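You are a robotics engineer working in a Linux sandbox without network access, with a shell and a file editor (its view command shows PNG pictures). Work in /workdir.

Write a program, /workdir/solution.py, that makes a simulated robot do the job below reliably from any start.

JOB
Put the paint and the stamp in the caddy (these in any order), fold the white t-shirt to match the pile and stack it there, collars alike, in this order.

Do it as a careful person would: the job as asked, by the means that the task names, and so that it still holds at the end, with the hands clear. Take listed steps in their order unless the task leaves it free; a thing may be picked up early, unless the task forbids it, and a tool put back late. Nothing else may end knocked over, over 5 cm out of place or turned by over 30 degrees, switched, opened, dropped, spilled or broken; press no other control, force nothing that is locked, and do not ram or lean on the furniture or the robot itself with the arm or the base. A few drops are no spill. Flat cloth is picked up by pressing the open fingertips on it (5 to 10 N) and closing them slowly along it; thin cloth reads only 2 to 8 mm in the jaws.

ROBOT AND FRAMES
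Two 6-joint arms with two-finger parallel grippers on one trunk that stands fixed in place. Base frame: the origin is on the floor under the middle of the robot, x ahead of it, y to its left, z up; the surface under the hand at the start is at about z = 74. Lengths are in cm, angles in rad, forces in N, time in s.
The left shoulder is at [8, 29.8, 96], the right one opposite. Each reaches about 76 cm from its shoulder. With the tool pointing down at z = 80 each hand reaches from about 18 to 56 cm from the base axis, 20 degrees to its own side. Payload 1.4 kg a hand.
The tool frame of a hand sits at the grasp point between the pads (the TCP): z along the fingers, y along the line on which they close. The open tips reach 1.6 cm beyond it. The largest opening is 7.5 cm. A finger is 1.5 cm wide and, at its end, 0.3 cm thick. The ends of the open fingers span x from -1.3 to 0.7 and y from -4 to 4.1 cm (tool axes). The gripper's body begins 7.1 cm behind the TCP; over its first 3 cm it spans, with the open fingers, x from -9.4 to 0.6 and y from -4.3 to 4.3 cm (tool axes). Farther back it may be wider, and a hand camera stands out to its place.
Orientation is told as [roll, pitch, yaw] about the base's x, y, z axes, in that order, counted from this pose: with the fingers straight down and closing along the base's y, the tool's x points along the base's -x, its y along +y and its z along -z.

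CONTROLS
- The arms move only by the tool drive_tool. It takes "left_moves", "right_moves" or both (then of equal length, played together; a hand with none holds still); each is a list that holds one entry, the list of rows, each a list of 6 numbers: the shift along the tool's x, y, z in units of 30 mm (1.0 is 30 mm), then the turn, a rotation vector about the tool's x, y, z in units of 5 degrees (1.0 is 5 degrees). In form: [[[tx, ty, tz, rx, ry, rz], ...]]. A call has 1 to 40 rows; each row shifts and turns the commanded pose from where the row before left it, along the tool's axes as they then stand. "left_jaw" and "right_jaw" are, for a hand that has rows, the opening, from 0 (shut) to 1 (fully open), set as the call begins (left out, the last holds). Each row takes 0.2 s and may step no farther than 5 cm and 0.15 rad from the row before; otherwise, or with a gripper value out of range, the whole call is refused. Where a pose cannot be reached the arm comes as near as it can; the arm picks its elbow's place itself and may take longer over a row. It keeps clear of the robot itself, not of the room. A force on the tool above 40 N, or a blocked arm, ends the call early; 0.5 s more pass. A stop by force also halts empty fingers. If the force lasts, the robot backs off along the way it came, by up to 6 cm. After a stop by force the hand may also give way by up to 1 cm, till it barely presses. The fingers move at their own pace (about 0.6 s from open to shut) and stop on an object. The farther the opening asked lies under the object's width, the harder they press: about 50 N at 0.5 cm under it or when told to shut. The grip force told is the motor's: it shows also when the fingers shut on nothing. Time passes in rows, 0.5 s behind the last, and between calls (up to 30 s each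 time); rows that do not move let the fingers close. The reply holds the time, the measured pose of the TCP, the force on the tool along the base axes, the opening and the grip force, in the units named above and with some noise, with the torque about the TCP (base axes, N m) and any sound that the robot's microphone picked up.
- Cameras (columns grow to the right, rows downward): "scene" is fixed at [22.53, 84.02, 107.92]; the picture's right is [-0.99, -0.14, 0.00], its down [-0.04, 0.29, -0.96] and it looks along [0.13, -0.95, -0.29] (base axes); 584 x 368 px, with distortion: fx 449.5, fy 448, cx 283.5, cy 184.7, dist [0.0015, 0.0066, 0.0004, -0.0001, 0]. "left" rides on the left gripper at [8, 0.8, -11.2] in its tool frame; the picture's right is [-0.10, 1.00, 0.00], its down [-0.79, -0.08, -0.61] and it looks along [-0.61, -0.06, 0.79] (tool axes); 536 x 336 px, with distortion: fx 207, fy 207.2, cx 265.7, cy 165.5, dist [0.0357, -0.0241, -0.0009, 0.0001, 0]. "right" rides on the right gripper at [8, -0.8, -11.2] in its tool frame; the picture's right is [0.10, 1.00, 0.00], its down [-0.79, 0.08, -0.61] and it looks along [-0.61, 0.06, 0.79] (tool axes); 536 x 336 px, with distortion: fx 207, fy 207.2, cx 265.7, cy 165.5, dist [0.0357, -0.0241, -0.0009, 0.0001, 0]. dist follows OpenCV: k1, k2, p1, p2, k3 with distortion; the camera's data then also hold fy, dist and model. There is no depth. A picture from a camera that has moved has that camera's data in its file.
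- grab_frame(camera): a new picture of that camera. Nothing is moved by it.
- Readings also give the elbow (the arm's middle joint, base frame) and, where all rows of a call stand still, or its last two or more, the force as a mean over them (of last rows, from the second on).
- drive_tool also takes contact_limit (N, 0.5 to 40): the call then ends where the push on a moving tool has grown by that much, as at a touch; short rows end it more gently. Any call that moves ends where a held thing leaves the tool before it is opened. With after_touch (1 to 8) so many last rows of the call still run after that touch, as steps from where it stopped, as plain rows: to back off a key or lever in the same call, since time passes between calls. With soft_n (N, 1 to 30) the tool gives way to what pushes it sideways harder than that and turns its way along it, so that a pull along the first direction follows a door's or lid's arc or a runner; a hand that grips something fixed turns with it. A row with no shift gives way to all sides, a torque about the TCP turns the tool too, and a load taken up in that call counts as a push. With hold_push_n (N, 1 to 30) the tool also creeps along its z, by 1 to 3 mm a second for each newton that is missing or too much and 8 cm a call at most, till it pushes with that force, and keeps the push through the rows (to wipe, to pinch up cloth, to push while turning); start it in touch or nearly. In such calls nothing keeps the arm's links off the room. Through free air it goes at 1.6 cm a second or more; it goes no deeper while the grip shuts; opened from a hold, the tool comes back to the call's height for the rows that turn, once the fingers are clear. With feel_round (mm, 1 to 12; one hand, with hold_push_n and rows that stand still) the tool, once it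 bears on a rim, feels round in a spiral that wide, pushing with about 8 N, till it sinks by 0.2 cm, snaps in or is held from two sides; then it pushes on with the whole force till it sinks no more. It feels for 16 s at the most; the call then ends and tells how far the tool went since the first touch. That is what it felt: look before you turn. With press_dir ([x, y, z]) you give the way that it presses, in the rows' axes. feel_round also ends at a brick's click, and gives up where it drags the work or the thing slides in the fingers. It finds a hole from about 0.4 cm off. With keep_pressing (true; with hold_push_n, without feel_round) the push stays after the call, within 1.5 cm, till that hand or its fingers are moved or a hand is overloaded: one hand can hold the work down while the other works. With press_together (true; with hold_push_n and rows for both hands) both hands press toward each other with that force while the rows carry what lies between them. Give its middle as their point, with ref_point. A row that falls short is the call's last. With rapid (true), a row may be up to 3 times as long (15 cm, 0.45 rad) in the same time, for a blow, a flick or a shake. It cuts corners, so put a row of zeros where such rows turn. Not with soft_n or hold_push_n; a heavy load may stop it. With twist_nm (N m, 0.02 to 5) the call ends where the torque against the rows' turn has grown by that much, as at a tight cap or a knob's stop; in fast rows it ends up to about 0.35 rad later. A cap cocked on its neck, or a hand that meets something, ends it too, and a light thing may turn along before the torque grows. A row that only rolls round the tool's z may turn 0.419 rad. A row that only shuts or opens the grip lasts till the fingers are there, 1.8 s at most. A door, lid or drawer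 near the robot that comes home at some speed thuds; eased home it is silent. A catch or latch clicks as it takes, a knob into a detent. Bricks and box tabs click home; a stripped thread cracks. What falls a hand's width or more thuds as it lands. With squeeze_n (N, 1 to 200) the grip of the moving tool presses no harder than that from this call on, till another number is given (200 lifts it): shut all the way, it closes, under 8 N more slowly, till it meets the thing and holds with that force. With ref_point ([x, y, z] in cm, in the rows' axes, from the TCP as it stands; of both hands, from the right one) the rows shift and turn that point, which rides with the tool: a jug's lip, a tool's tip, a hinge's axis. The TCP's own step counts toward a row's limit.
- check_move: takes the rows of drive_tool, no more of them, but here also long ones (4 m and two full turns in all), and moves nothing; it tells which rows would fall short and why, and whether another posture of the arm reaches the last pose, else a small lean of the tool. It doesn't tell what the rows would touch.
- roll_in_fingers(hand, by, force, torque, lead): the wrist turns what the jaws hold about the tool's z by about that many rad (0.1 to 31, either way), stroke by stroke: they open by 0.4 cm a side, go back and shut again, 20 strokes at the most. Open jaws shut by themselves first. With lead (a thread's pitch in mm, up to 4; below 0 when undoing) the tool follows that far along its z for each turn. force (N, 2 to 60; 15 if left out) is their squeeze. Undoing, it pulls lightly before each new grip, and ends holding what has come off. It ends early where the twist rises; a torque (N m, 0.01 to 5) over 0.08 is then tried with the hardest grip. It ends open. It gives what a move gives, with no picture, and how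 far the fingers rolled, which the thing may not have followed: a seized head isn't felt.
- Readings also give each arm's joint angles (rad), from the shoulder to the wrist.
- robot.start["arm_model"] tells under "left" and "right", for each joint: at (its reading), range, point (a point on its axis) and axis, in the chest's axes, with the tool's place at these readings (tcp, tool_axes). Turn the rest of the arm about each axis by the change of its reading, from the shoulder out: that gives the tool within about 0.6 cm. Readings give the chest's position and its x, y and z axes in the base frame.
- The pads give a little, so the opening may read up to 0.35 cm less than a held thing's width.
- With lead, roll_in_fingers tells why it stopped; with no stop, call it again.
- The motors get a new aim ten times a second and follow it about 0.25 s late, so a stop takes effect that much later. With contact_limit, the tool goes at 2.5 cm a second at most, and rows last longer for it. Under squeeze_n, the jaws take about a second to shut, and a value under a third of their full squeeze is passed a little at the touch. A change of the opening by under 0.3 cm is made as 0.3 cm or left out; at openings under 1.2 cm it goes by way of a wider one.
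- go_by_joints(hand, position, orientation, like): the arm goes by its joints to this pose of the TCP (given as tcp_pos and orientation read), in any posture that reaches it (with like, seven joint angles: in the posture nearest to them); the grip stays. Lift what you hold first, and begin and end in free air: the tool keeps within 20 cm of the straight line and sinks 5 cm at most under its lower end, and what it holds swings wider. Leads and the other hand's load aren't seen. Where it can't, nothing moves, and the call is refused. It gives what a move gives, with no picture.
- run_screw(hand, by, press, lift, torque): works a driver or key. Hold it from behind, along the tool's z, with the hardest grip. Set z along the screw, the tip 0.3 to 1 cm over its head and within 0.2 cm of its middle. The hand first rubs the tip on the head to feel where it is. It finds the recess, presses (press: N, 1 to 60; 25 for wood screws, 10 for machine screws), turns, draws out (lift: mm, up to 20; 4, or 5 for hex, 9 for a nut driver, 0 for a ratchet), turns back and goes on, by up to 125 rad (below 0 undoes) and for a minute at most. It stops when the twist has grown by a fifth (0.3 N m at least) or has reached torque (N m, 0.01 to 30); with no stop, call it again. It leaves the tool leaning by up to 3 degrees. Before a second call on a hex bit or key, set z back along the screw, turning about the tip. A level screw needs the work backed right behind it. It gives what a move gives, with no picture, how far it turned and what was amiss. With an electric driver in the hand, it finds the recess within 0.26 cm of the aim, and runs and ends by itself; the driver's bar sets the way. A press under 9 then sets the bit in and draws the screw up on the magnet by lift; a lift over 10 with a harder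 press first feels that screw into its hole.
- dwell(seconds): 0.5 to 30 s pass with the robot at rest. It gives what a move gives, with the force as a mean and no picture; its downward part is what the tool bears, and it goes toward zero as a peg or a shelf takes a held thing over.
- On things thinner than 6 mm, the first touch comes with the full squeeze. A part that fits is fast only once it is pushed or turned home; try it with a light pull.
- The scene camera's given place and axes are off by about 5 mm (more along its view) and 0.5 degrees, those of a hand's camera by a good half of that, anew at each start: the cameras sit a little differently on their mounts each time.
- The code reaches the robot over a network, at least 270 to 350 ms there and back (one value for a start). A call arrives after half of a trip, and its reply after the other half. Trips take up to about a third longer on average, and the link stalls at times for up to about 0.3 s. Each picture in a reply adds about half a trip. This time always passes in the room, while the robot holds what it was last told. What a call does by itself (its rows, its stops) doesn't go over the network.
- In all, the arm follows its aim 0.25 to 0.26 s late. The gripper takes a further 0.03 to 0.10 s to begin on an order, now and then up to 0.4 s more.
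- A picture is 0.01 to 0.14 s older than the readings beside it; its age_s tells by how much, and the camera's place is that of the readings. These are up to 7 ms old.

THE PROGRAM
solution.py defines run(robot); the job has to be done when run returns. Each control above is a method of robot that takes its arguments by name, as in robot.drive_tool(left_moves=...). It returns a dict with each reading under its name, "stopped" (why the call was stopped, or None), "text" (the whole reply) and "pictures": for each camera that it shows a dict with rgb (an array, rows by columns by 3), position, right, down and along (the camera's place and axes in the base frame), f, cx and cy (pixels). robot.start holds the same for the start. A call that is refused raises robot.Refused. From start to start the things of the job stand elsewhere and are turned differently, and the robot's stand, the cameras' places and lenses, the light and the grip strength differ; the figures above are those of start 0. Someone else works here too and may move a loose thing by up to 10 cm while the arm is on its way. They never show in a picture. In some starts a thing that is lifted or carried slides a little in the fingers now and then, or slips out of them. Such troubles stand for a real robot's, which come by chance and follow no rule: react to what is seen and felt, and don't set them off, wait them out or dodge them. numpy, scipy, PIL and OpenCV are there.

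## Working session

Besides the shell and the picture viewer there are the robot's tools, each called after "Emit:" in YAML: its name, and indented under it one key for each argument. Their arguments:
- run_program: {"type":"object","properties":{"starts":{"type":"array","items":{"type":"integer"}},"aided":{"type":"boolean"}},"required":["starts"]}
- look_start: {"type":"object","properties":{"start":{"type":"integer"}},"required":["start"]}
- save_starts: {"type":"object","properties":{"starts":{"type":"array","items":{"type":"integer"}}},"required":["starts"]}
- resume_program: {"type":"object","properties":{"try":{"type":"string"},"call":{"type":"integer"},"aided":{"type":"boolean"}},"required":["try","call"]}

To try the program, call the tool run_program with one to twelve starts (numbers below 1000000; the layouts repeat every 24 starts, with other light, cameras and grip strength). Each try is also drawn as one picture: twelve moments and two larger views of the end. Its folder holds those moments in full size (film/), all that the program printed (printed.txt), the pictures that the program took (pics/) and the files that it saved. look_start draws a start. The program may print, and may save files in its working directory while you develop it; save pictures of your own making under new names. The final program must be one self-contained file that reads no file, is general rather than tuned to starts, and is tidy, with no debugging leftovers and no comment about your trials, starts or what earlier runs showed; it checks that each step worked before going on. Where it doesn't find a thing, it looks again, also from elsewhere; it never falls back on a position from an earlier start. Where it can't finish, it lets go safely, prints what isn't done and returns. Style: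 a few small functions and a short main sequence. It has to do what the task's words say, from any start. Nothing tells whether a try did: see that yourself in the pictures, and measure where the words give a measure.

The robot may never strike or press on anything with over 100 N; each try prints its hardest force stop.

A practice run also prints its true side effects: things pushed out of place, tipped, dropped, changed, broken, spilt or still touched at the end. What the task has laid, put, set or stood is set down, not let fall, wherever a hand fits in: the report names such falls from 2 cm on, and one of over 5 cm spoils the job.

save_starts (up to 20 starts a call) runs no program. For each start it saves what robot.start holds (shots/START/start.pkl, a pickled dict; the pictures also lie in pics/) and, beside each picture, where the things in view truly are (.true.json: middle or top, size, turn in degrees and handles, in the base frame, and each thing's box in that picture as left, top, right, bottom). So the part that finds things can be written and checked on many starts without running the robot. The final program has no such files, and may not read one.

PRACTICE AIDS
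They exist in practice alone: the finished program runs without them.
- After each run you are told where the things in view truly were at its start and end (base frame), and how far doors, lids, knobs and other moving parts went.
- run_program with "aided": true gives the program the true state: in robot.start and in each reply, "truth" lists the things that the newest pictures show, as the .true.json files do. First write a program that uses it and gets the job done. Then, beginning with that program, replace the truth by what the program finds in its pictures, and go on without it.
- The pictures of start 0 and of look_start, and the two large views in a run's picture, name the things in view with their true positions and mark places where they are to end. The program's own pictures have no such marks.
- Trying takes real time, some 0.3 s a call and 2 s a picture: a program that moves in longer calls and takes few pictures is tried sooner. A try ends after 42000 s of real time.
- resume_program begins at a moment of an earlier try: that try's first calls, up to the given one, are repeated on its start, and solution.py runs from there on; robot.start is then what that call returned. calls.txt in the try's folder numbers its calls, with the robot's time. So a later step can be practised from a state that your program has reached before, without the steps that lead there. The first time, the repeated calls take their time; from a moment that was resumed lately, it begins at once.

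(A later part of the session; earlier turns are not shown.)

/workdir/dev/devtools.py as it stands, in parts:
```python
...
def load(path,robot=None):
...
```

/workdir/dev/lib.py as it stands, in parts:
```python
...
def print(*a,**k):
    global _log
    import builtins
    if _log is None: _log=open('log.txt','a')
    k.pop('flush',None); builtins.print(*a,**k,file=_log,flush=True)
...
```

```bash
cd /workdir/dev; cat p7_cloth.py devtools.py x0_begin.py e5.py build.sh mm.py
```

```text
# ---------------------------------------------------------------- handling cloth

def tips_at(xy, height, R):
    """The pose that has the lowest point of the shut fingertips at a height over a place."""
    return at(xy, height + 0.8 * abs(R[2, 0])) - R @ [-0.3, 0, TIP], R


def tips(rig, hand):
    p, R = rig.pose(hand)
    return p + R @ [-0.3, 0, TIP] - (TABLE + 0.8 * abs(R[2, 0])) * UP


def pressed(hand, pose, force):
    """The aim at which the soft joints push straight down with a force at a read pose."""
    q = joints(hand, *pose)[0]
    links, R = chain(hand, q)
    levers = (pose[0] - links[:3])[:, :2] @ way(q[0])
    bent, bent_axes = chain(hand, q + np.r_[0, force * levers / STIFFNESS, 0, 0])
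    return pose[0] + bent[-1] - links[-1], bent_axes @ R.T @ pose[1]


STIFFNESS = np.array([9000.0, 9000.0, 3000.0])


def pinch_attitude(rig, hand, xy, yaws=None, height=0.0):
    """Room and tool axes for a pinch with both fingertips level; yaws are those that will do."""
    bearing = azimuth(hand, xy)
    best = -np.inf, None
    for yaw in bearing + np.arange(-1.2, 1.3, 0.3) if yaws is None else yaws:
        for tilt in np.arange(-0.24, 0.8, 0.12):
            R = attitude(yaw, tilt)
            room = min(rig.room(hand, tips_at(xy, height + h, R)) for h in (0, 5))
            worth = min(room, 0.12) - 0.02 * abs(wrap(yaw - bearing)) - 0.05 * abs(tilt - 0.36)
            if worth > best[0]:
                best = worth, room, R
    return best[1:]


def pinch(rig, spots, width=3.5, force=6.0, height=0.0):
    """Press open fingertips on cloth and shut them; spots hold a place and tool axes for each hand."""
    rig.travel({h: tips_at(xy, height + 6, R) for h, (xy, R) in spots.items()}, jaws={h: width for h in spots})
    rig.move({h: [tips_at(xy, height + 1.5, R)] for h, (xy, R) in spots.items()}, step=2.5)
    touch = {h: rig.as_read(h, tips_at(xy, height, R)) for h, (xy, R) in spots.items()}
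    rig.drive({h: [between(rig.aim[h], p, 0.5), p] + [pressed(h, p, force * k / 3) for k in (1, 2, 3)]
               for h, p in touch.items()}, pressing=True)
    for h, (xy, R) in spots.items():
        log('  pressed', h, tips(rig, h) - [*xy, 0], 'dq', joints(h, *rig.aim[h])[0] - joints(h, *rig.read(h))[0], 'lev', (rig.read(h)[0] - chain(h, joints(h, *rig.read(h))[0])[0][:3])[:, :2] @ way(joints(h, *rig.read(h))[0][0]), rig.now[h + '_force'])
    rig.grip({h: 0 for h in spots}, rows=3)


def holding(rig, hand):
    return rig.opening(hand) > 0.1


def carrying_pose(rig, hand, point, yaw, least):
    """The pose with the fingertips at a point (x, y, height), leaning outward no more than it must."""
    bearing = azimuth(hand, point)
    yaw = bearing + np.clip(wrap(yaw - bearing), -1.3, 1.3)
    poses = [tips_at(point, point[2], attitude(yaw, tilt, bearing)) for tilt in np.arange(-0.2, 1.9, 0.08)]
    worth = [min(rig.room(hand, pose, 0), 0.1) - 0.02 * abs(0.08 * k - 0.2 - least) for k, pose in enumerate(poses)]
    return poses[int(np.argmax(worth))]


def sweep(rig, paths, yaws=None, least=0.35, step=4.0, **options):
    """Carry what the hands hold along paths of (x, y, height), in step; yaws are those at the end."""
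    paths = {h: np.vstack([tips(rig, h), path]) for h, path in paths.items()}
    lengths = np.max([np.linalg.norm(np.diff(path, axis=0), axis=1) for path in paths.values()], 0)
    marks = np.r_[0, np.cumsum(lengths)]
    stops = np.concatenate([np.linspace(a, b, 2 + int((b - a) / 16))[1:] for a, b in zip(marks, marks[1:])])
    goals = {}
    for hand, path in paths.items():
        R = rig.pose(hand)[1]
        first = heading(R[:, 1]) - np.pi / 2
        swing = wrap(yaws[hand] - first) if yaws else 0.0
        goals[hand] = [carrying_pose(rig, hand, [np.interp(s, marks, c) for c in path.T], first + swing * s / marks[-1], least)
                       for s in stops]
    return rig.move(goals, step=step, swing=0.14, **options)


def let_go(rig, hands, width=3.5):
    rig.grip({h: width for h in hands}, rows=2)
    rig.move({h: [raised(h, rig.pose(h), rig.pose(h)[0][2] + 8)] for h in hands})


# ---------------------------------------------------------------- seeing the shirt

class Sight:
    """The shirt from above."""

    def __init__(self, rig, views, near, height=0.5):
        self.views, self.grid = views, Grid(np.array(near[:2]) - 42, np.array(near[:2]) + 42, 0.25)
        self.hues, self.seen = from_above(views, self.grid, height)
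        self.on_table = rig.table.grid.value(rig.table.inside, self.grid.xy) > 0.3
        cloth = self.grid.opened(white(self.hues) & (self.seen > 0) & self.on_table, 0.5)
        self.mask = ndimage.binary_fill_holes(largest(self.grid.closed(cloth, 0.75)))
        self.area = self.mask.sum() * self.grid.cell ** 2
        self.middle = self.grid.xy[self.mask].mean(0) if self.area else np.array(near[:2])

    def blind_spot(self):
        """The middle of the largest patch on or beside the shirt that no picture shows well."""
        blind = (self.grid.distance(self.mask) < 2) & (self.seen < 0.011) & self.on_table & (self.grid.xy[..., 0] > 18)
        blind = largest(blind)
        return self.grid.xy[blind].mean(0) if blind.sum() * self.grid.cell ** 2 > 3 else None


def see_shirt(rig, near, height=0.5):
    """Take pictures until the whole shirt has been seen."""
    views, spot = [], near
    for twist in (0.0, 0.0, 0.7, -0.7, 0.0, 1.2, -1.2):
        hand = nearer(spot)
        pose = vantage(rig, hand, spot, 36, twist)
        if pose is not None:
            rig.travel({hand: pose, other(hand): parked(other(hand))}, jaws={hand: 7.5})
            views.append(rig.look(hand))
        sight = Sight(rig, views, near, height)
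        spot = sight.blind_spot()
        if spot is None:
            break
    return sight


# ---- development only
import time as _time, pickle as _pickle, builtins as _b, os as _os
np.set_printoptions(precision=2, suppress=True, linewidth=200)
def log(*a):
    with open('log.txt','a') as f: _b.print(*a,file=f)
class Spy:
    def __init__(s,robot):
        s._r=robot; s.start=robot.start; s.Refused=robot.Refused; s.n=0; s.t0=_time.time(); s.truth=robot.start.get('truth'); s.rig=None; s.tag=''
    def __getattr__(s,name):
        def f(**kw):
            r=getattr(s._r,name)(**kw); s.n+=1
            if r.get('truth'): s.truth=r['truth']
            if 'left_tcp_pos' in r:
                hs=[h for h in HANDS if h+'_moves' in kw] or HANDS
                extra=[l[:170] for l in r['text'].split('\n') if not l.startswith(('left_','right_','t:','chest','left joints','right joints'))]
                def P(h):
                    R=Rotation.from_euler('xyz',r[h+'_orientation']).as_matrix()@DOWN
                    return corrected(h,(np.array(r[h+'_tcp_pos']),R),s.rig.error[h])[0] if s.rig else 0
                import inspect
                who='/'.join(fr.function for fr in inspect.stack(0)[1:7][::-1] if fr.function not in('drive','run','<module>','f'))
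                log(f"#{s.n} t={r['t']} w={_time.time()-s.t0:.0f} {who[-40:]}",*[f"| {h[0]} {P(h)} F{r[h+'_force']} o{r[h+'_opening']} g{r[h+'_gripper_force']}" for h in hs],*extra)
            return r
        return f
    def shirt(s):
        for t in s.truth or []:
            if t['name'].startswith('white'): return t
def _strip(o):
    import copy
    return o
def save(name,obj):
    class P(_pickle.Pickler):
        def persistent_id(s,o):
            return 'robot' if isinstance(o,Spy) else 'K'+o.name.upper() if isinstance(o,Kind) else None
        def reducer_override(s,o):
            if type(o).__module__==Rig.__module__ and not isinstance(o,type) and hasattr(o,'__dict__') and not callable(o):
                d=dict(o.__dict__)
                if isinstance(o,View):
                    for k in('shade','rgb','clear','known_hues'): d.pop(k)
                if isinstance(o,Rig): d['now']={k:v for k,v in d['now'].items() if k!='pictures'}
                if isinstance(o,Grid): d['shape']=d.pop('xy').shape[:2]
                if isinstance(o,Table): d['inside']=d['inside'].astype('f2')
                return (dict,(),None,None,iter(list(d.items())+[('__cls__',type(o).__name__)]))
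            return NotImplemented
    with open(name+'.pkl','wb') as f: P(f).dump(obj)
def load(path,robot=None):
    class U(_pickle.Unpickler):
        def persistent_load(s,pid): return robot if pid=='robot' else globals()[pid[1:]]
    memo={}; views=[]
    def fix(o):
        if id(o) in memo: return memo[id(o)]
        if isinstance(o,dict) and '__cls__' in o:
            c=globals()[o['__cls__']]; n=c.__new__(c); memo[id(o)]=n
            n.__dict__.update({k:fix(v) for k,v in o.items() if k!='__cls__'})
            if c is View: views.append(n)
            if c is Grid and 'shape' in o: n.xy=n.low+n.cell*np.stack(np.meshgrid(*map(np.arange,n.shape),indexing='ij'),-1)
            if c is Table: n.inside=n.inside.astype(float)
            return n
        if isinstance(o,dict): return {k:fix(v) for k,v in o.items()}
        if isinstance(o,(list,tuple)): return type(o)(fix(v) for v in o)
        return o
    raw=U(open(path,'rb')).load(); out=fix(raw)
    for v in views:
        rgb=np.asarray(v.lens['rgb'],np.float32)+4; v.shade=np.log(rgb.mean(2)); v.rgb=cv2.GaussianBlur(rgb,(0,0),0.8); v.clear=v.unhidden(); v.known_hues=None
    return out
def show(hues,seen=None):
    """hue raster -> BGR picture with x up, y left"""
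    r,b,l=np.moveaxis(hues,-1,0); c=np.stack([b+0.1,0*r,r+0.36],-1); c=np.exp(c-c.max(-1,keepdims=True)+l[...,None]+5.2)
    im=np.clip(c*1.15,0,255).astype('u1')
    if seen is not None: im[seen<=0]=0
    return np.ascontiguousarray(im[::-1,::-1])
def topx(grid,xy):
    i,j=(np.asarray(xy)[:2]-grid.low)/grid.cell; H,W=grid.xy.shape[:2]
    return int(round(W-1-j)),int(round(H-1-i))
def gridlines(im,grid,step=10):
    hi=grid.xy[-1,-1]
    for x in np.arange(np.ceil(grid.low[0]/step)*step,hi[0],step):
        for y in np.arange(np.ceil(grid.low[1]/step)*step,hi[1],step):
            cv2.circle(im,topx(grid,(x,y)),1,(0,0,0),-1)
        cv2.putText(im,f'{x:.0f}',(0,topx(grid,(x,0))[1]+4),0,.35,(0,255,0))
    for y in np.arange(np.ceil(grid.low[1]/step)*step,hi[1],step): cv2.putText(im,f'{y:.0f}',(topx(grid,(0,y))[0]-8,im.shape[0]-3),0,.35,(0,255,0))
    return im
def snap(rig,cam,name):
    cv2.imwrite(name+'.png',rig.robot.grab_frame(camera=cam)['pictures'][cam]['rgb'][:,:,::-1])

_look=Rig.look
def _look2(rig,hand):
    v=_look(rig,hand); _os.makedirs('v',exist_ok=True); save(f'v/{rig.robot.n:03d}',v); return v
Rig.look=_look2

def begin(robot):
    robot=Spy(robot); rig=Rig(robot); robot.rig=rig
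    views,left=survey(rig); log('left over',left)
    rig.table=Table(views)
    things={k:find(views,k,rig.table) for k in (PILE,CADDY,STAMP,PAINT)}
    for k,t in things.items():
        if t is None or t.misfit>0.6: things[k]=t=locate(rig,rig.table,k,t and t.xy)
        rig.obstacles[k.name]=t.posts(); log(k.name,t.xy,t.yaw,t.lying,t.misfit)
    g=rig.table.grid; hues,seen=from_above(views,g,2)
    heap=largest(g.opened(white(hues)&(seen>0)&(rig.table.inside>1),1.5))
    rig.obstacles['shirt']=np.array([(*xy,1.5,6) for xy in g.xy[::5,::5][heap[::5,::5]]])
    save('survey',(rig,views))
    try: stow(rig,things)
    except Failed as e: print('FAILED',e)
    return rig,things,g.xy[heap].mean(0)

def variant(): return int(_os.getcwd().split('start')[-1])//24

def truth(rig,name):
    snap(rig,'scene',name); t=rig.robot.shirt(); log('TRUTH',name,t['own_corners'],t['neck'],t['lies_open'],t['top_z']); return t
def xsee(rig,near,name):
    sh=see_shirt(rig,near); g=sh.grid
    im=gridlines(show(sh.hues,sh.seen),g); t=rig.robot.shirt()
    if t:
        for k,p in enumerate(t['own_corners']+[t['neck']]): cv2.putText(im,'hHsSn'[k],topx(g,p),0,.45,(255,0,0))
        log('TRUTH',name,t['own_corners'],t['neck'],t['lies_open'],t['top_z'],'area',sh.area)
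    cv2.imwrite(name+'.png',im); save(name,(rig,sh.views,t)); return sh,t

def inset(sh,corner,d=2.2):
    near=sh.mask&(np.linalg.norm(sh.grid.xy-corner[:2],axis=-1)<5)
    return np.array(corner[:2])+d*unit(sh.grid.xy[near].mean(0)-corner[:2]) if near.any() else np.array(corner[:2])
def spot(rig,h,xy,yaws=None):
    r,R=pinch_attitude(rig,h,xy,yaws); log('  spot',h,xy,'room',round(r,2),R[:,2]); return xy,R
def stretch(rig,x,h,gap,most):
    while True:
        sweep(rig,{'left':[(x,gap/2,h)],'right':[(x,-gap/2,h)]},pressing=True)
        got=np.linalg.norm(tips(rig,'left')-tips(rig,'right')); log('gap',gap,got)
        if gap-got>2.0 or gap>most: return got
        gap+=4
def pair(gap,*pts): return {'left':[(x,gap/2,h) for x,h in pts],'right':[(x,-gap/2,h) for x,h in pts]}
def shake(rig,x,h,gap,amp=5):
    goals={k:[(rig.aim[k][0]+[dx,0,dz],rig.aim[k][1]) for dx,dz in((-amp,0),(amp,0),(-amp,0),(0,0))] for k in HANDS}
    rig.drive(goals,rapid=True,pressing=True)
def run(robot):
    rig,things,c=begin(robot); V=variant()
    rig.obstacles.pop('shirt')
    sh,t=xsee(rig,c,'o0'); c=np.array(t['centre'][:2]); ex=unit(np.array(t['neck'][:2])-c); ey=perp(ex); phi=heading(ex)
    W=lambda a,b: c+a*ex+b*ey
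    S=[W(0.5,10.8),W(-2.5,9.5),W(0.5,10.8)][V%3]
    sl=spot(rig,'left',S,[phi-1.57] if V%3<2 else None)
    if V<3 or V==6:
        if V==6: pinch(rig,{'right':spot(rig,'right',W(9,-4))}); a,b='right','left'
        else: pinch(rig,{'left':sl},3.0); a,b='left','right'
        sg=1 if a=='left' else -1
        rig.travel({b:parked(b)})
        sweep(rig,{a:[(*tips(rig,a)[:2],15),(44,-4*sg,62)]}); t=truth(rig,'s0')
        sweep(rig,{a:[(44,4*sg,50),(44,20*sg,34)]}); t=truth(rig,'s1')
        C=np.array(t['own_corners']); me=tips(rig,a); k=np.argmax(np.linalg.norm(C[:,:2]-me[:2],axis=1)); xy=C[k,:2]+2.2*unit(me[:2]-C[k,:2])
        rig.travel({b:vantage(rig,b,xy,26)}); rig.look(b)
        pinch(rig,{b:spot(rig,b,xy)})
        if V==6:
            rig.grip({a:4}); rig.travel({a:parked(a)}); a,b=b,a; sg=-sg
            sweep(rig,{a:[(*tips(rig,a)[:2],15),(44,-4*sg,62)]}); t=truth(rig,'s0b')
            sweep(rig,{a:[(44,4*sg,50),(44,20*sg,34)]}); t=truth(rig,'s1b')
            C=np.array(t['own_corners']); me=tips(rig,a); k=np.argmax(np.linalg.norm(C[:,:2]-me[:2],axis=1)); xy=C[k,:2]+2.2*unit(me[:2]-C[k,:2])
            rig.travel({b:vantage(rig,b,xy,26)}); rig.look(b)
            pinch(rig,{b:spot(rig,b,xy)})
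        sweep(rig,pair(36,(50,36)),{'left':-0.7,'right':0.7})
        gap=stretch(rig,54,36,44,60); truth(rig,'s2')
        if V!=0: shake(rig,54,36,gap); truth(rig,'s2b')
        sweep(rig,pair(gap,(58,32),(42,12),(32,4),(28,1.5)))
    else:
        pinch(rig,{'left':sl,'right':spot(rig,'right',W(9,-4))},3.0)
        sweep(rig,{h:[tips(rig,h)+[0,0,6]] for h in HANDS})
        sweep(rig,pair(20,(52,46)),{'left':-0.7,'right':0.7})
        gap=stretch(rig,56,46,24,44); truth(rig,'s2')
        if V!=3: shake(rig,54,36,gap); truth(rig,'s2b')
        sweep(rig,pair(gap,(64,44),(45,22),(31,7),(26,1.5)))
    let_go(rig,HANDS); sh,t=xsee(rig,(42,0),'o1')
    C=sorted([inset(sh,np.array(p)) for p in t['own_corners'][:2]],key=lambda p:-p[1])
    pinch(rig,{h:spot(rig,h,p) for h,p in zip(HANDS,C)})
    sweep(rig,{h:[tips(rig,h)+[0,0,8]] for h in HANDS})
    sweep(rig,pair(24,(52,50)),{'left':-0.7,'right':0.7})
    gap=stretch(rig,56,50,27,44); truth(rig,'s3')
    if V%2: shake(rig,54,36,gap); truth(rig,'s3b')
    sweep(rig,pair(gap,(66,48),(46,24),(31,7),(25,1.5)))
    let_go(rig,HANDS); sh,t=xsee(rig,(42,0),'o2')
#!/bin/bash
cd /workdir/dev; cat p[0-9]*.py devtools.py x0_begin.py > core.py; cat core.py ${1:-/dev/null} > ../solution.py; python3 -m py_compile ../solution.py
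#!/usr/bin/env python3
"""montage: mm.py out cols scale files..."""
import sys,cv2,numpy as np,os
out,cols,sc=sys.argv[1],int(sys.argv[2]),float(sys.argv[3])
ims=[]
for f in sys.argv[4:]:
    im=cv2.imread(f); im=cv2.resize(im,None,fx=sc,fy=sc,interpolation=cv2.INTER_CUBIC if sc>1 else cv2.INTER_AREA)
    cv2.putText(im,os.path.basename(f)[:-4] if len(set(map(os.path.dirname,sys.argv[4:])))==1 else f.split('/')[1][4:]+' '+os.path.basename(f)[:-4],(4,14),0,0.5,(0,255,255),1); ims.append(im)
H=max(i.shape[0] for i in ims);W=max(i.shape[1] for i in ims)
R=-(-len(ims)//cols);M=np.zeros((R*H,cols*W,3),np.uint8)
for k,i in enumerate(ims): M[k//cols*H:k//cols*H+i.shape[0],k%cols*W:k%cols*W+i.shape[1]]=i
cv2.imwrite(out,M)
```

```bash
cd /workdir; ls runs/012_start112 runs/012_start136 runs/012_start88; grep -h TRUTH runs/012_start{88,112,136}/log.txt; python3 dev/mm.py dev/v.png 3 1.3 runs/012_start{112,136}/o{0,1,2}.png runs/012_start88/o{0,1}.png
```

```text
runs/012_start112:
calls.txt
film
film.png
log.txt
o0.pkl
o0.png
o1.pkl
o1.png
o2.pkl
o2.png
pics
printed.txt
s2.png
s2b.png
s3.png
solution.py
survey.pkl
v

runs/012_start136:
calls.txt
film
film.png
log.txt
o0.pkl
o0.png
o1.pkl
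o1.png
o2.pkl
o2.png
pics
printed.txt
s2.png
s2b.png
s3.png
s3b.png
solution.py
survey.pkl
v

runs/012_start88:
calls.txt
film
film.png
log.txt
o0.pkl
o0.png
o1.pkl
o1.png
pics
printed.txt
s2.png
solution.py
survey.pkl
v
TRUTH o0 [[34.9, -15.2, 74.3], [39.8, -11.4, 74.2], [43.7, -17.7, 74.1], [33.4, -1.4, 74.1]] [43.5, -7.9, 74.2] 0.22 80.5 area 333.0625
TRUTH s2 [[57.0, 5.0, 103.7], [57.1, 11.0, 88.5], [57.5, -9.6, 91.7], [56.6, 8.0, 118.8]] [57.1, -10.4, 117.3] 0.14 123.2
TRUTH o1 [[42.5, 7.3, 75.7], [54.5, 15.9, 74.3], [52.4, -13.1, 75.0], [30.4, 8.5, 76.4]] [29.6, -9.2, 75.3] 0.45 79.3 area 690.375
TRUTH o0 [[34.9, -15.1, 74.3], [39.8, -11.4, 74.2], [43.7, -17.7, 74.1], [33.4, -1.4, 74.1]] [43.5, -7.9, 74.2] 0.22 80.5 area 332.6875
TRUTH s2 [[60.6, 4.9, 91.9], [54.6, -2.2, 77.7], [58.8, -10.3, 91.2], [56.5, 6.5, 115.6]] [57.4, -9.1, 116.8] 0.13 122.6
TRUTH s2b [[61.0, 12.0, 93.6], [55.8, -3.9, 79.6], [61.9, -8.2, 93.5], [60.9, 6.3, 117.2]] [61.0, -8.6, 119.1] 0.16 125.0
TRUTH o1 [[51.4, 12.9, 74.2], [57.7, -1.0, 74.2], [51.1, -8.6, 76.1], [29.5, 6.7, 75.1]] [28.9, -11.0, 75.6] 0.56 79.0 area 851.6875
TRUTH s3 [[57.0, 10.5, 125.8], [58.8, -7.9, 124.3], [61.3, -8.8, 96.3], [56.5, 12.9, 92.6]] [54.5, -8.3, 89.1] 0.13 128.3
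TRUTH o2 [[26.9, 11.0, 74.7], [34.0, -11.6, 75.9], [53.1, -10.4, 77.2], [49.9, 12.6, 74.1]] [48.4, -6.5, 74.1] 0.54 79.5 area 845.125
TRUTH o0 [[34.9, -15.2, 74.3], [39.8, -11.4, 74.2], [43.7, -17.7, 74.1], [33.4, -1.4, 74.1]] [43.5, -7.9, 74.2] 0.22 80.5 area 335.0625
TRUTH s2 [[61.1, 6.4, 88.5], [54.7, -9.4, 76.1], [57.8, -7.5, 91.0], [55.9, 7.7, 118.9]] [56.4, -8.5, 116.6] 0.12 122.3
TRUTH s2b [[64.5, 4.7, 89.2], [60.0, -10.7, 77.2], [62.2, -8.1, 92.0], [60.4, 7.5, 119.9]] [61.1, -8.7, 117.7] 0.11 123.4
TRUTH o1 [[55.7, 7.5, 74.7], [56.9, -11.5, 74.2], [52.5, -8.5, 75.7], [26.3, 8.6, 74.9]] [29.2, -9.0, 76.3] 0.57 78.0 area 852.6875
TRUTH s3 [[57.0, 11.0, 126.0], [60.8, -13.2, 120.2], [52.8, -14.6, 97.4], [56.2, 12.2, 95.5]] [54.6, -8.0, 91.6] 0.13 127.8
TRUTH s3b [[60.3, 10.7, 126.4], [63.9, -13.7, 121.5], [58.5, -16.2, 98.8], [62.3, 10.9, 96.3]] [60.4, -9.1, 93.0] 0.15 128.8
TRUTH o2 [[27.4, 13.4, 74.8], [38.0, -13.8, 76.5], [44.4, -12.4, 74.1], [49.1, 12.9, 74.5]] [51.9, -8.9, 74.2] 0.58 77.8 area 877.25
```

View /workdir/dev/v.png

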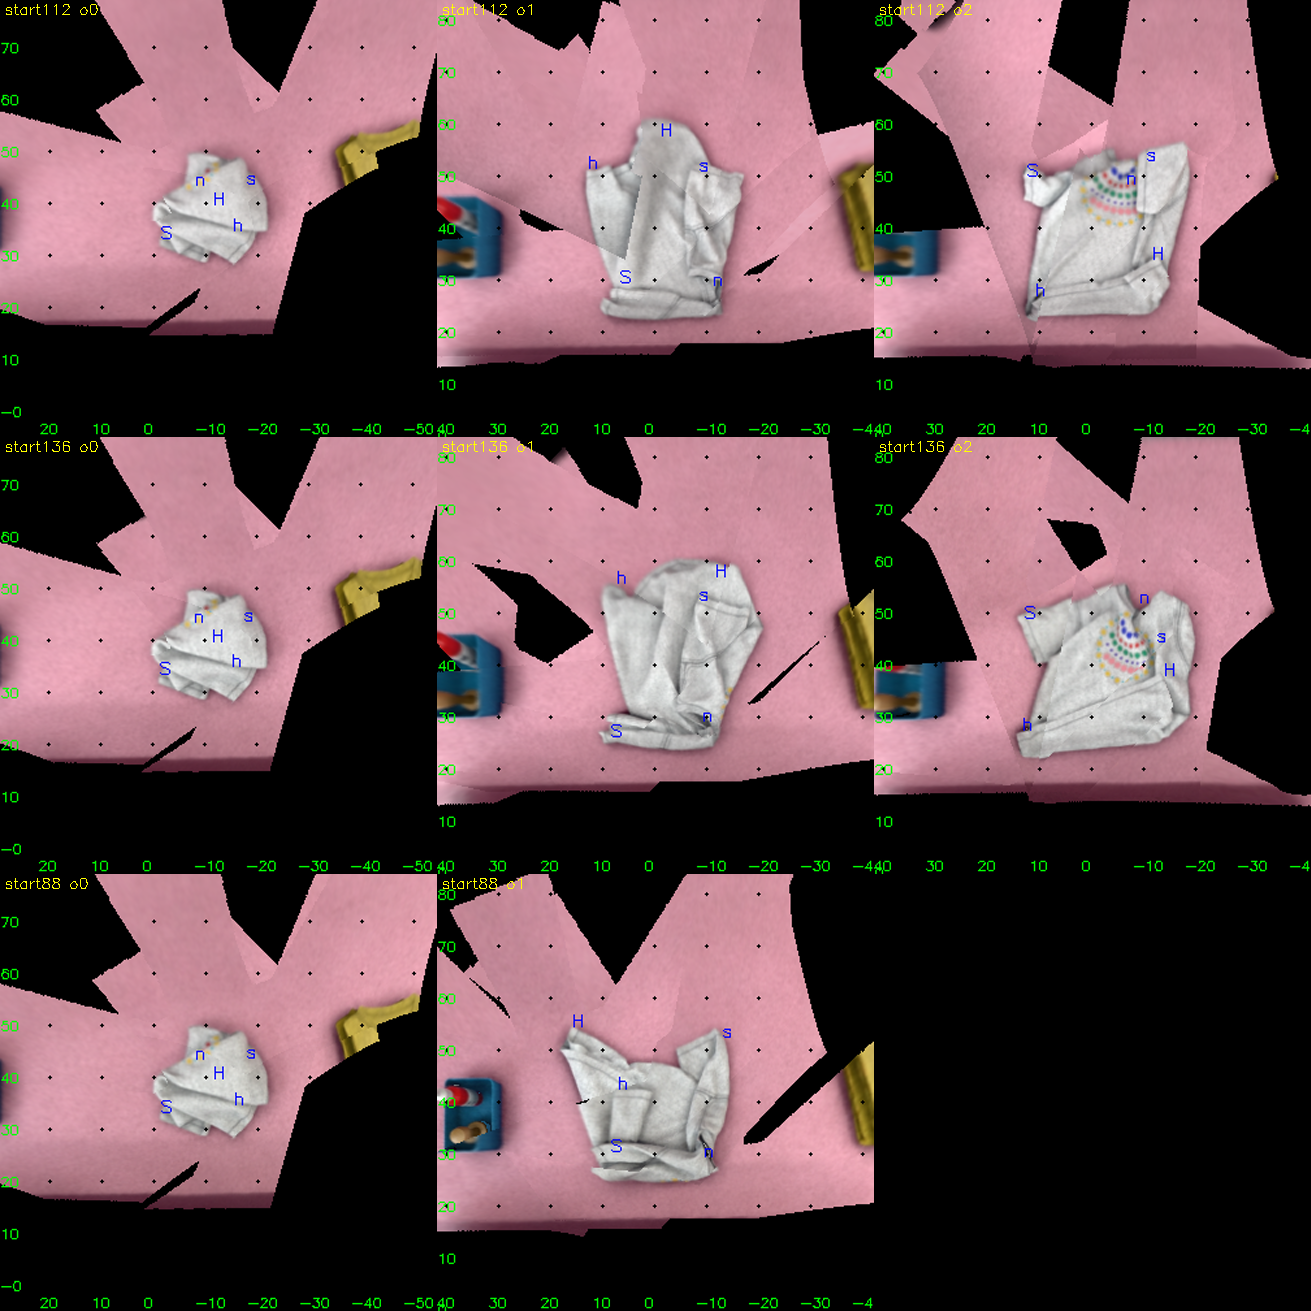

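```bash
cd /workdir; python3 dev/mm.py dev/v.png 3 0.9 runs/012_start112/s{2,2b,3}.png runs/012_start136/s{2b,3,3b}.png; cat runs/012_start136/log.txt | tail -62 | cut -c1-260
```

```text
#60 t=102.3 w=120 begin/stow/put_in_caddy/pick_up/travel | l [31.45 19.58 87.07] F[1.1, -0.9, 1.3] o7.51 g0.1 | r [ 25.69 -43.72 100.01] F[-0.4, 0.3, 0.0] o7.51 g0.0
#62 t=104.7 w=122 begin/stow/put_in_caddy/pick_up/move | l [31.81 19.24 78.82] F[0.4, 0.7, 1.6] o6.19 g0.1
#63 t=108.9 w=126 begin/stow/put_in_caddy/pick_up/grip | l [31.67 19.25 78.61] F[-0.2, -0.2, 0.6] o2.92 g13.1
#64 t=111.5 w=130 begin/stow/put_in_caddy/carry/move | l [40.9  32.56 86.68] F[3.1, 1.0, -0.4] o2.92 g13.4
#66 t=113.9 w=134 begin/stow/put_in_caddy/move | l [41.1  32.73 80.46] F[0.5, -0.4, 0.4] o2.92 g13.4
#67 t=115.3 w=135 begin/stow/put_in_caddy/move | l [40.92 32.63 78.94] F[0.5, 1.1, 3.0] o2.92 g13.3
#68 t=116.7 w=137 begin/stow/put_in_caddy/grip | l [40.9  32.76 78.78] F[-0.6, 0.1, 0.9] o4.52 g0.0
#69 t=118.3 w=138 begin/stow/put_in_caddy/move | l [40.79 32.86 87.04] F[-3.5, -0.5, -0.7] o4.52 g0.1
#70 t=120.1 w=140 begin/stow/locate/look_at/travel | l [42.39 33.82 93.68] F[-6.0, 0.2, -1.4] o7.51 g0.1 | r [ 25.62 -43.67 100.01] F[-0.7, 0.3, -0.9] o7.51 g0.1
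#72 t=123.2 w=143 begin/stow/locate/look_at/travel | l [42.64 31.94 93.57] F[-5.6, -2.2, -1.5] o7.51 g0.0 | r [ 25.62 -43.66 100.01] F[-0.3, 0.6, 0.0] o7.51 g0.0
#74 t=126.4 w=146 begin/stow/locate/look_at/travel | l [40.96 34.17 88.78] F[-0.1, -0.6, 0.2] o7.51 g0.0 | r [ 25.6  -43.7   99.96] F[-1.4, 0.1, -0.7] o7.51 g0.0
#76 t=129.6 w=149 begin/stow/locate/look_at/travel | l [40.91 34.1  88.51] F[-6.6, -1.8, -0.7] o7.51 g0.1 | r [ 25.6  -43.71  99.96] F[-1.0, 0.9, 0.6] o7.51 g0.0
#78 t=132.8 w=153 xsee/see_shirt/travel | l [30.03 34.32 99.83] F[2.2, -1.0, -1.0] o7.51 g0.0 | r [ 37.29 -12.88  92.  ] F[-5.7, -3.2, -0.8] o7.51 g0.1
#80 t=134.8 w=155 xsee/see_shirt/travel | l [29.69 34.23 99.94] F[0.7, 0.6, 1.4] o7.51 g0.0 | r [ 43.52 -16.85  96.49] F[-0.4, 0.9, -1.8] o7.51 g0.0
#82 t=137.6 w=158 xsee/see_shirt/travel | l [29.69 34.23 99.94] F[1.3, 0.0, 0.1] o7.51 g0.0 | r [ 32.13 -16.36  91.77] F[2.2, 0.6, -0.5] o7.51 g0.0
TRUTH o0 [[34.9, -15.2, 74.3], [39.8, -11.4, 74.2], [43.7, -17.7, 74.1], [33.4, -1.4, 74.1]] [43.5, -7.9, 74.2] 0.22 80.5 area 335.0625
  spot left [32.02 -4.29] room 0.41 [ 0.21 -0.28 -0.94]
  spot right [48.6  -8.34] room 0.41 [ 0.31  0.16 -0.94]
#84 t=141.4 w=162 _run_code/pinch/travel | l [31.25 -3.96 82.21] F[1.8, -2.0, 0.5] o3.03 g0.0 | r [47.86 -8.45 82.19] F[-1.1, 0.0, -0.1] o3.03 g0.0
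#85 t=142.8 w=166 _run_code/pinch/move | l [31.48 -3.69 77.58] F[-1.4, 1.7, 1.5] o3.03 g0.1 | r [47.85 -8.45 77.53] F[-0.5, 0.1, 1.0] o3.03 g0.1
#86 t=144.9 w=183 _run_module_as_main/_run_code/pinch | l [31.48 -3.7  76.42] F[-1.4, 0.5, 11.8] o3.03 g0.1 | r [47.78 -8.47 75.9 ] F[2.0, 0.8, 6.2] o3.03 g0.1
  pressed left [-0.04 -0.09  0.75] dq [ 0.    0.04  0.02 -0.01  0.   -0.  ] lev [39.67 23.02  4.05] [-1.4, 0.5, 11.8]
  pressed right [-0.07  0.25  0.23] dq [-0.01  0.04  0.02  0.01  0.    0.  ] lev [45.55 25.14  3.53] [2.0, 0.8, 6.2]
#87 t=151.1 w=257 _run_code/pinch/grip | l [32.   -3.64 76.43] F[-1.4, 1.8, 10.6] o0.24 g8.3 | r [48.01 -8.68 75.89] F[-0.7, -0.5, 6.9] o0.41 g16.5
#88 t=152.5 w=274 _run_code/sweep/move | l [31.86 -3.68 81.94] F[2.4, -2.7, -1.0] o0.2 g6.5 | r [47.77 -8.94 81.26] F[-4.4, -2.6, -1.2] o0.37 g15.7
#89 t=155.9 w=308 _run_code/sweep/move | l [ 50.62   9.89 120.53] F[-4.1, 1.4, -5.4] o0.2 g5.9 | r [ 50.71 -10.19 120.65] F[6.1, 3.4, 5.1] o0.41 g15.7
#90 t=157.2 w=319 stretch/sweep/move | l [ 54.03  10.92 121.25] F[3.5, -4.8, 4.4] o0.2 g7.0 | r [ 54.05 -10.91 121.71] F[-3.6, 3.2, -3.4] o0.41 g16.7
gap 24 20.468988341280234
TRUTH s2 [[61.1, 6.4, 88.5], [54.7, -9.4, 76.1], [57.8, -7.5, 91.0], [55.9, 7.7, 118.9]] [56.4, -8.5, 116.6] 0.12 122.3
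#92 t=159.4 w=338 _run_module_as_main/_run_code/shake | l [ 58.36  10.79 120.62] F[-3.7, -2.6, -1.3] o0.2 g6.5 | r [ 58.5  -10.96 119.26] F[-1.3, 2.0, -1.5] o0.41 g16.8 left hand out of reach, approached as far as the arm can: row 2 (row 2: the arm is stretche
TRUTH s2b [[64.5, 4.7, 89.2], [60.0, -10.7, 77.2], [62.2, -8.1, 92.0], [60.4, 7.5, 119.9]] [61.1, -8.7, 117.7] 0.11 123.4
#94 t=165.1 w=390 _run_code/sweep/move | l [27.85  9.99 77.03] F[-0.5, -2.0, 0.7] o0.2 g5.9 | r [28.93 -9.66 77.67] F[-0.3, 3.7, -2.4] o0.41 g16.4
#95 t=166.9 w=405 _run_code/let_go/grip | l [27.28 11.2  77.11] F[-1.1, 0.0, 1.2] o3.5 g0.0 | r [ 28.29 -10.92  77.79] F[-1.0, 0.4, 1.4] o3.5 g0.0
#96 t=168.3 w=414 _run_code/let_go/move | l [27.6  12.4  84.53] F[-0.4, -0.6, -2.8] o3.5 g0.1 | r [ 28.76 -11.99  85.68] F[-0.4, -0.6, -2.7] o3.5 g0.1
#97 t=170.5 w=418 xsee/see_shirt/travel | l [ 29.36  34.58 100.39] F[3.3, -0.6, 0.9] o3.5 g0.2 | r [40.7  -2.46 92.35] F[3.3, 2.7, 1.8] o7.51 g0.0
#99 t=172.3 w=420 xsee/see_shirt/travel | l [ 29.39  34.42 100.42] F[-2.3, -0.6, -1.4] o3.5 g0.1 | r [36.71 -8.03 91.75] F[4.0, 3.8, 0.2] o7.51 g0.2
#101 t=174.8 w=422 xsee/see_shirt/travel | l [ 29.49  34.19 100.41] F[-1.8, -1.1, -0.9] o3.5 g0.0 | r [50.45 -8.76 95.65] F[4.0, 3.2, 2.3] o7.51 g0.1
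#103 t=178.0 w=426 xsee/see_shirt/travel | l [ 29.53  34.21 100.33] F[-0.6, 0.4, 0.1] o3.5 g0.1 | r [27.35 -8.05 91.6 ] F[3.3, 2.1, 0.3] o7.51 g0.1
TRUTH o1 [[55.7, 7.5, 74.7], [56.9, -11.5, 74.2], [52.5, -8.5, 75.7], [26.3, 8.6, 74.9]] [29.2, -9.0, 76.3] 0.57 78.0 area 852.6875
  spot left [53.53  7.14] room 0.4 [ 0.32 -0.15 -0.94]
  spot right [ 54.74 -11.07] room 0.36 [ 0.33  0.13 -0.94]
#105 t=181.7 w=429 _run_code/pinch/travel | l [52.78  7.27 82.42] F[1.5, -1.0, 1.2] o3.5 g0.1 | r [ 54.14 -11.55  82.1 ] F[-0.3, 0.0, -0.1] o3.5 g0.1
#106 t=182.9 w=432 _run_code/pinch/move | l [52.74  7.34 77.43] F[1.4, -1.1, 0.3] o3.5 g0.0 | r [ 54.06 -11.52  77.69] F[4.8, 2.1, 0.2] o3.5 g0.1
#107 t=184.8 w=446 _run_module_as_main/_run_code/pinch | l [52.9   7.27 76.47] F[-1.4, 0.6, 9.8] o3.5 g0.0 | r [ 53.87 -11.53  75.79] F[-3.3, -0.1, 8.4] o3.5 g0.1
  pressed left [ 0.14 -0.25  0.8 ] dq [ 0.    0.04  0.03 -0.01  0.01 -0.  ] lev [50.28 27.55  4.22] [-1.4, 0.6, 9.8]
  pressed right [-0.08 -0.17  0.11] dq [ 0.    0.04  0.01  0.    0.01 -0.  ] lev [49.88 26.88  3.42] [-3.3, -0.1, 8.4]
#108 t=191.0 w=501 _run_code/pinch/grip | l [52.9   6.87 76.48] F[-2.8, 0.9, 9.1] o0.61 g5.8 | r [ 54.07 -11.51  75.81] F[0.2, 0.9, 6.7] o0.31 g51.6
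#109 t=192.5 w=517 _run_code/sweep/move | l [52.66  6.99 83.3 ] F[-7.1, 3.9, -1.6] o0.37 g51.7 | r [ 53.82 -11.67  82.95] F[7.2, 3.0, -0.3] o0.31 g51.3
#110 t=196.0 w=551 _run_code/sweep/move | l [ 50.61  12.13 124.57] F[-4.5, 2.3, -6.6] o0.34 g51.7 | r [ 50.59 -12.5  124.47] F[2.3, 0.9, 2.6] o0.31 g53.1
#111 t=197.2 w=563 stretch/sweep/move | l [ 53.82  13.   125.76] F[0.2, -2.2, 2.5] o0.34 g51.5 | r [ 53.98 -12.94 125.08] F[-0.4, 2.5, 0.6] o0.31 g51.5
gap 27 24.708631676307093
TRUTH s3 [[57.0, 11.0, 126.0], [60.8, -13.2, 120.2], [52.8, -14.6, 97.4], [56.2, 12.2, 95.5]] [54.6, -8.0, 91.6] 0.13 127.8
#113 t=199.1 w=582 _run_module_as_main/_run_code/shake | l [ 57.13  12.76 124.41] F[-3.5, -1.2, -2.6] o0.34 g52.1 | r [ 57.21 -13.09 123.68] F[-1.7, 0.8, -1.9] o0.31 g52.0 left hand out of reach, approached as far as the arm can: row 2 (row 2: the arm is stret
TRUTH s3b [[60.3, 10.7, 126.4], [63.9, -13.7, 121.5], [58.5, -16.2, 98.8], [62.3, 10.9, 96.3]] [60.4, -9.1, 93.0] 0.15 128.8
#115 t=205.1 w=639 _run_code/sweep/move | l [27.09 11.63 77.26] F[1.9, -2.3, 1.1] o0.34 g52.2 | r [ 27.89 -11.55  77.49] F[-2.8, 0.3, 0.5] o0.31 g51.7
#116 t=206.5 w=651 _run_code/let_go/grip | l [26.55 12.3  77.48] F[0.1, 0.3, 1.4] o3.54 g0.1 | r [ 27.75 -12.15  77.63] F[-0.5, -0.6, 0.8] o3.5 g0.1
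#117 t=208.0 w=663 _run_code/let_go/move | l [26.47 13.16 85.  ] F[-2.7, 2.1, -0.7] o3.54 g0.0 | r [ 28.8  -12.74  85.44] F[0.3, 1.4, -2.2] o3.5 g0.1
#118 t=210.2 w=665 xsee/see_shirt/travel | l [ 29.72  34.34 100.21] F[-1.6, -0.2, -2.0] o3.54 g0.0 | r [41.   -2.27 92.64] F[2.9, 1.8, 0.7] o7.51 g0.0
#120 t=212.1 w=668 xsee/see_shirt/travel | l [ 29.67  34.33 100.38] F[1.0, -0.2, 1.2] o3.54 g0.1 | r [35.52 -5.92 91.53] F[-5.2, -4.9, -1.7] o7.51 g0.0
#122 t=214.5 w=671 xsee/see_shirt/travel | l [ 29.6   34.29 100.17] F[1.0, -0.1, 0.1] o3.54 g0.1 | r [ 32.52 -12.6   91.9 ] F[-3.3, -1.6, -1.2] o7.51 g0.1
#124 t=218.6 w=677 xsee/see_shirt/travel | l [44.31 14.79 92.73] F[-2.5, 1.0, -0.3] o7.51 g0.0 | r [ 25.8  -43.89 100.02] F[3.2, -1.9, 1.3] o7.51 g0.0
TRUTH o2 [[27.4, 13.4, 74.8], [38.0, -13.8, 76.5], [44.4, -12.4, 74.1], [49.1, 12.9, 74.5]] [51.9, -8.9, 74.2] 0.58 77.8 area 877.25
```

View /workdir/dev/v.png

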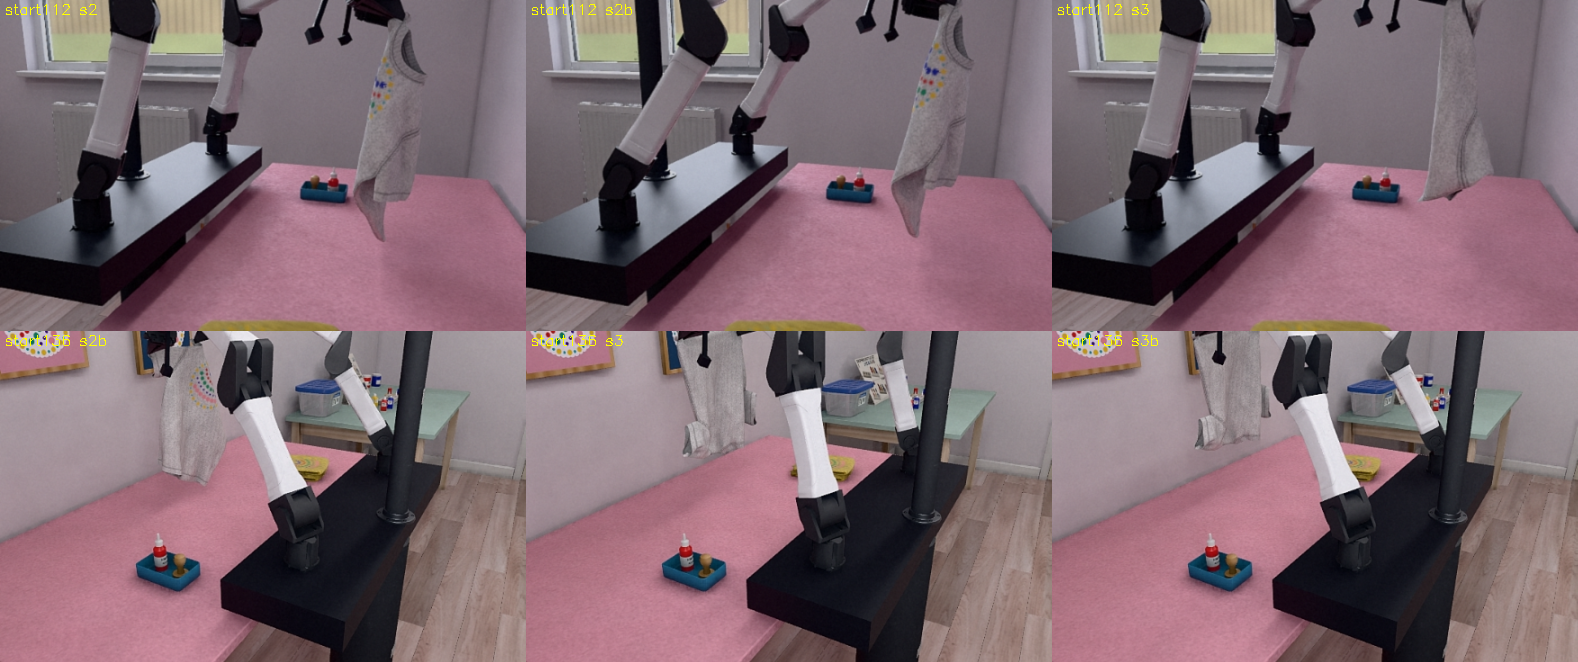

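```bash
cd /workdir/dev; cat lay.py; python3 - <<'E'
import json,glob,pickle
t=json.load(open(glob.glob('/workdir/shots/0/**/*scene.true.json',recursive=True)[0]))
print(json.dumps(t)[:2500])
E
python3 lay.py
```

```text
import json,glob,numpy as np,cv2,pickle
S=3.0
def px(p): return (int((70-p[1])*S),int((90-p[0])*S))
tiles=[];ALL={}
for s in range(24):
    T={}
    for f in glob.glob(f'/workdir/shots/{s}/pics/*.true.json'):
        for t in json.load(open(f))['things']:
            if 'centre' in t: T[t['name']+(str(int(t['centre'][2]>76)) if 'yellow' in t['name'] else '')]=t
    ALL[s]=T
    im=np.full((int(100*S),int(155*S),3),255,'u1')
    for b in((6,30),(6,-30)):
        cv2.circle(im,px(b),int(52*S),(200,200,200),1);cv2.circle(im,px(b),int(65*S),(150,150,150),1)
    cv2.rectangle(im,px((16,43.5)),px((-10,-43.5)),(60,60,60),-1)
    for n,t in T.items():
        if 'white' in n:
            cv2.polylines(im,[np.array([px(c) for c in t['corners']])],True,(0,0,0),1); cv2.line(im,px(t['centre']),px(t['neck']),(0,0,0),1); continue
        a=np.radians(t['yaw']);R=np.array([[np.cos(a),-np.sin(a)],[np.sin(a),np.cos(a)]])
        c=np.array(t['centre'][:2]);h=np.array(t['size'][:2])/2
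        col={'p':(0,0,255),'s':(0,100,160),'c':(160,130,0),'f':(0,200,220)}[n[0]]
        cv2.fillPoly(im,[np.array([px(c+R@(h*k)) for k in([1,1],[1,-1],[-1,-1],[-1,1])])],col)
        if n[0]=='f': cv2.circle(im,px(c+R@[0,9]),4,(0,0,0),1)
    for x in range(20,90,10):
        for y in range(-70,70,10): cv2.circle(im,px((x,y)),0,(0,0,0),-1)
    cv2.putText(im,str(s),(5,20),0,.7,(0,0,255),2); cv2.rectangle(im,(0,0),(im.shape[1]-1,im.shape[0]-1),(0,0,0))
    tiles.append(im)
pickle.dump(ALL,open('layouts.pkl','wb'))
cv2.imwrite('v.png',np.vstack([np.hstack(tiles[i:i+4]) for i in range(0,24,4)]))
{"time_s": 0.0, "things": [{"name": "paint", "centre": [44.8, 23.9, 78.7], "size": [3.0, 3.0, 9.4], "yaw": 163.0, "tilt": 0, "foot_top_z": [74.0, 83.4], "box": [187, 219, 208, 273]}, {"name": "caddy", "top": [38.0, 33.5, 74.4], "size": [7.6, 12.0], "yaw": -90.0}, {"name": "stamp", "centre": [54.6, 10.1, 77.1], "size": [3.8, 3.8, 6.2], "yaw": -127.0, "tilt": 0, "foot_top_z": [74.0, 80.2], "box": [161, 205, 182, 241]}, {"name": "white t-shirt", "centre": [32.8, -11.3, 76.2], "corners": [[21.8, -9.5, 75.5], [30.2, -20.5, 75.7], [43.9, -11.6, 75.0], [31.2, 1.4, 74.5]], "top_z": 80.5, "own_corners": [[27.3, -12.0, 74.3], [33.4, -10.9, 74.2], [34.0, -18.2, 74.1], [32.2, 1.0, 74.2]], "lies_open": 0.22, "neck": [38.3, -9.4, 74.2], "box": [250, 171, 348, 224]}, {"name": "caddy", "centre": [38.0, 33.5, 75.7], "size": [8.5, 13.0, 3.5], "yaw": -90.0, "tilt": 0, "foot_top_z": [74.0, 77.5], "box": [167, 272, 277, 334]}, {"name": "folded yellow t-shirt", "centre": [44.7, -33.7, 77.1], "size": [18.9, 22.9, 2.1], "yaw": -68.0, "tilt": 0, "foot_top_z": [76.1, 78.2], "box": [223, 153, 309, 178]}, {"name": "folded yellow t-shirt", "centre": [45.6, -32.9, 75.0], "size": [18.9, 22.9, 2.1], "yaw": -71.0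, "tilt": 0, "foot_top_z": [73.8, 76.2], "box": [221, 167, 281, 186]}]}
```

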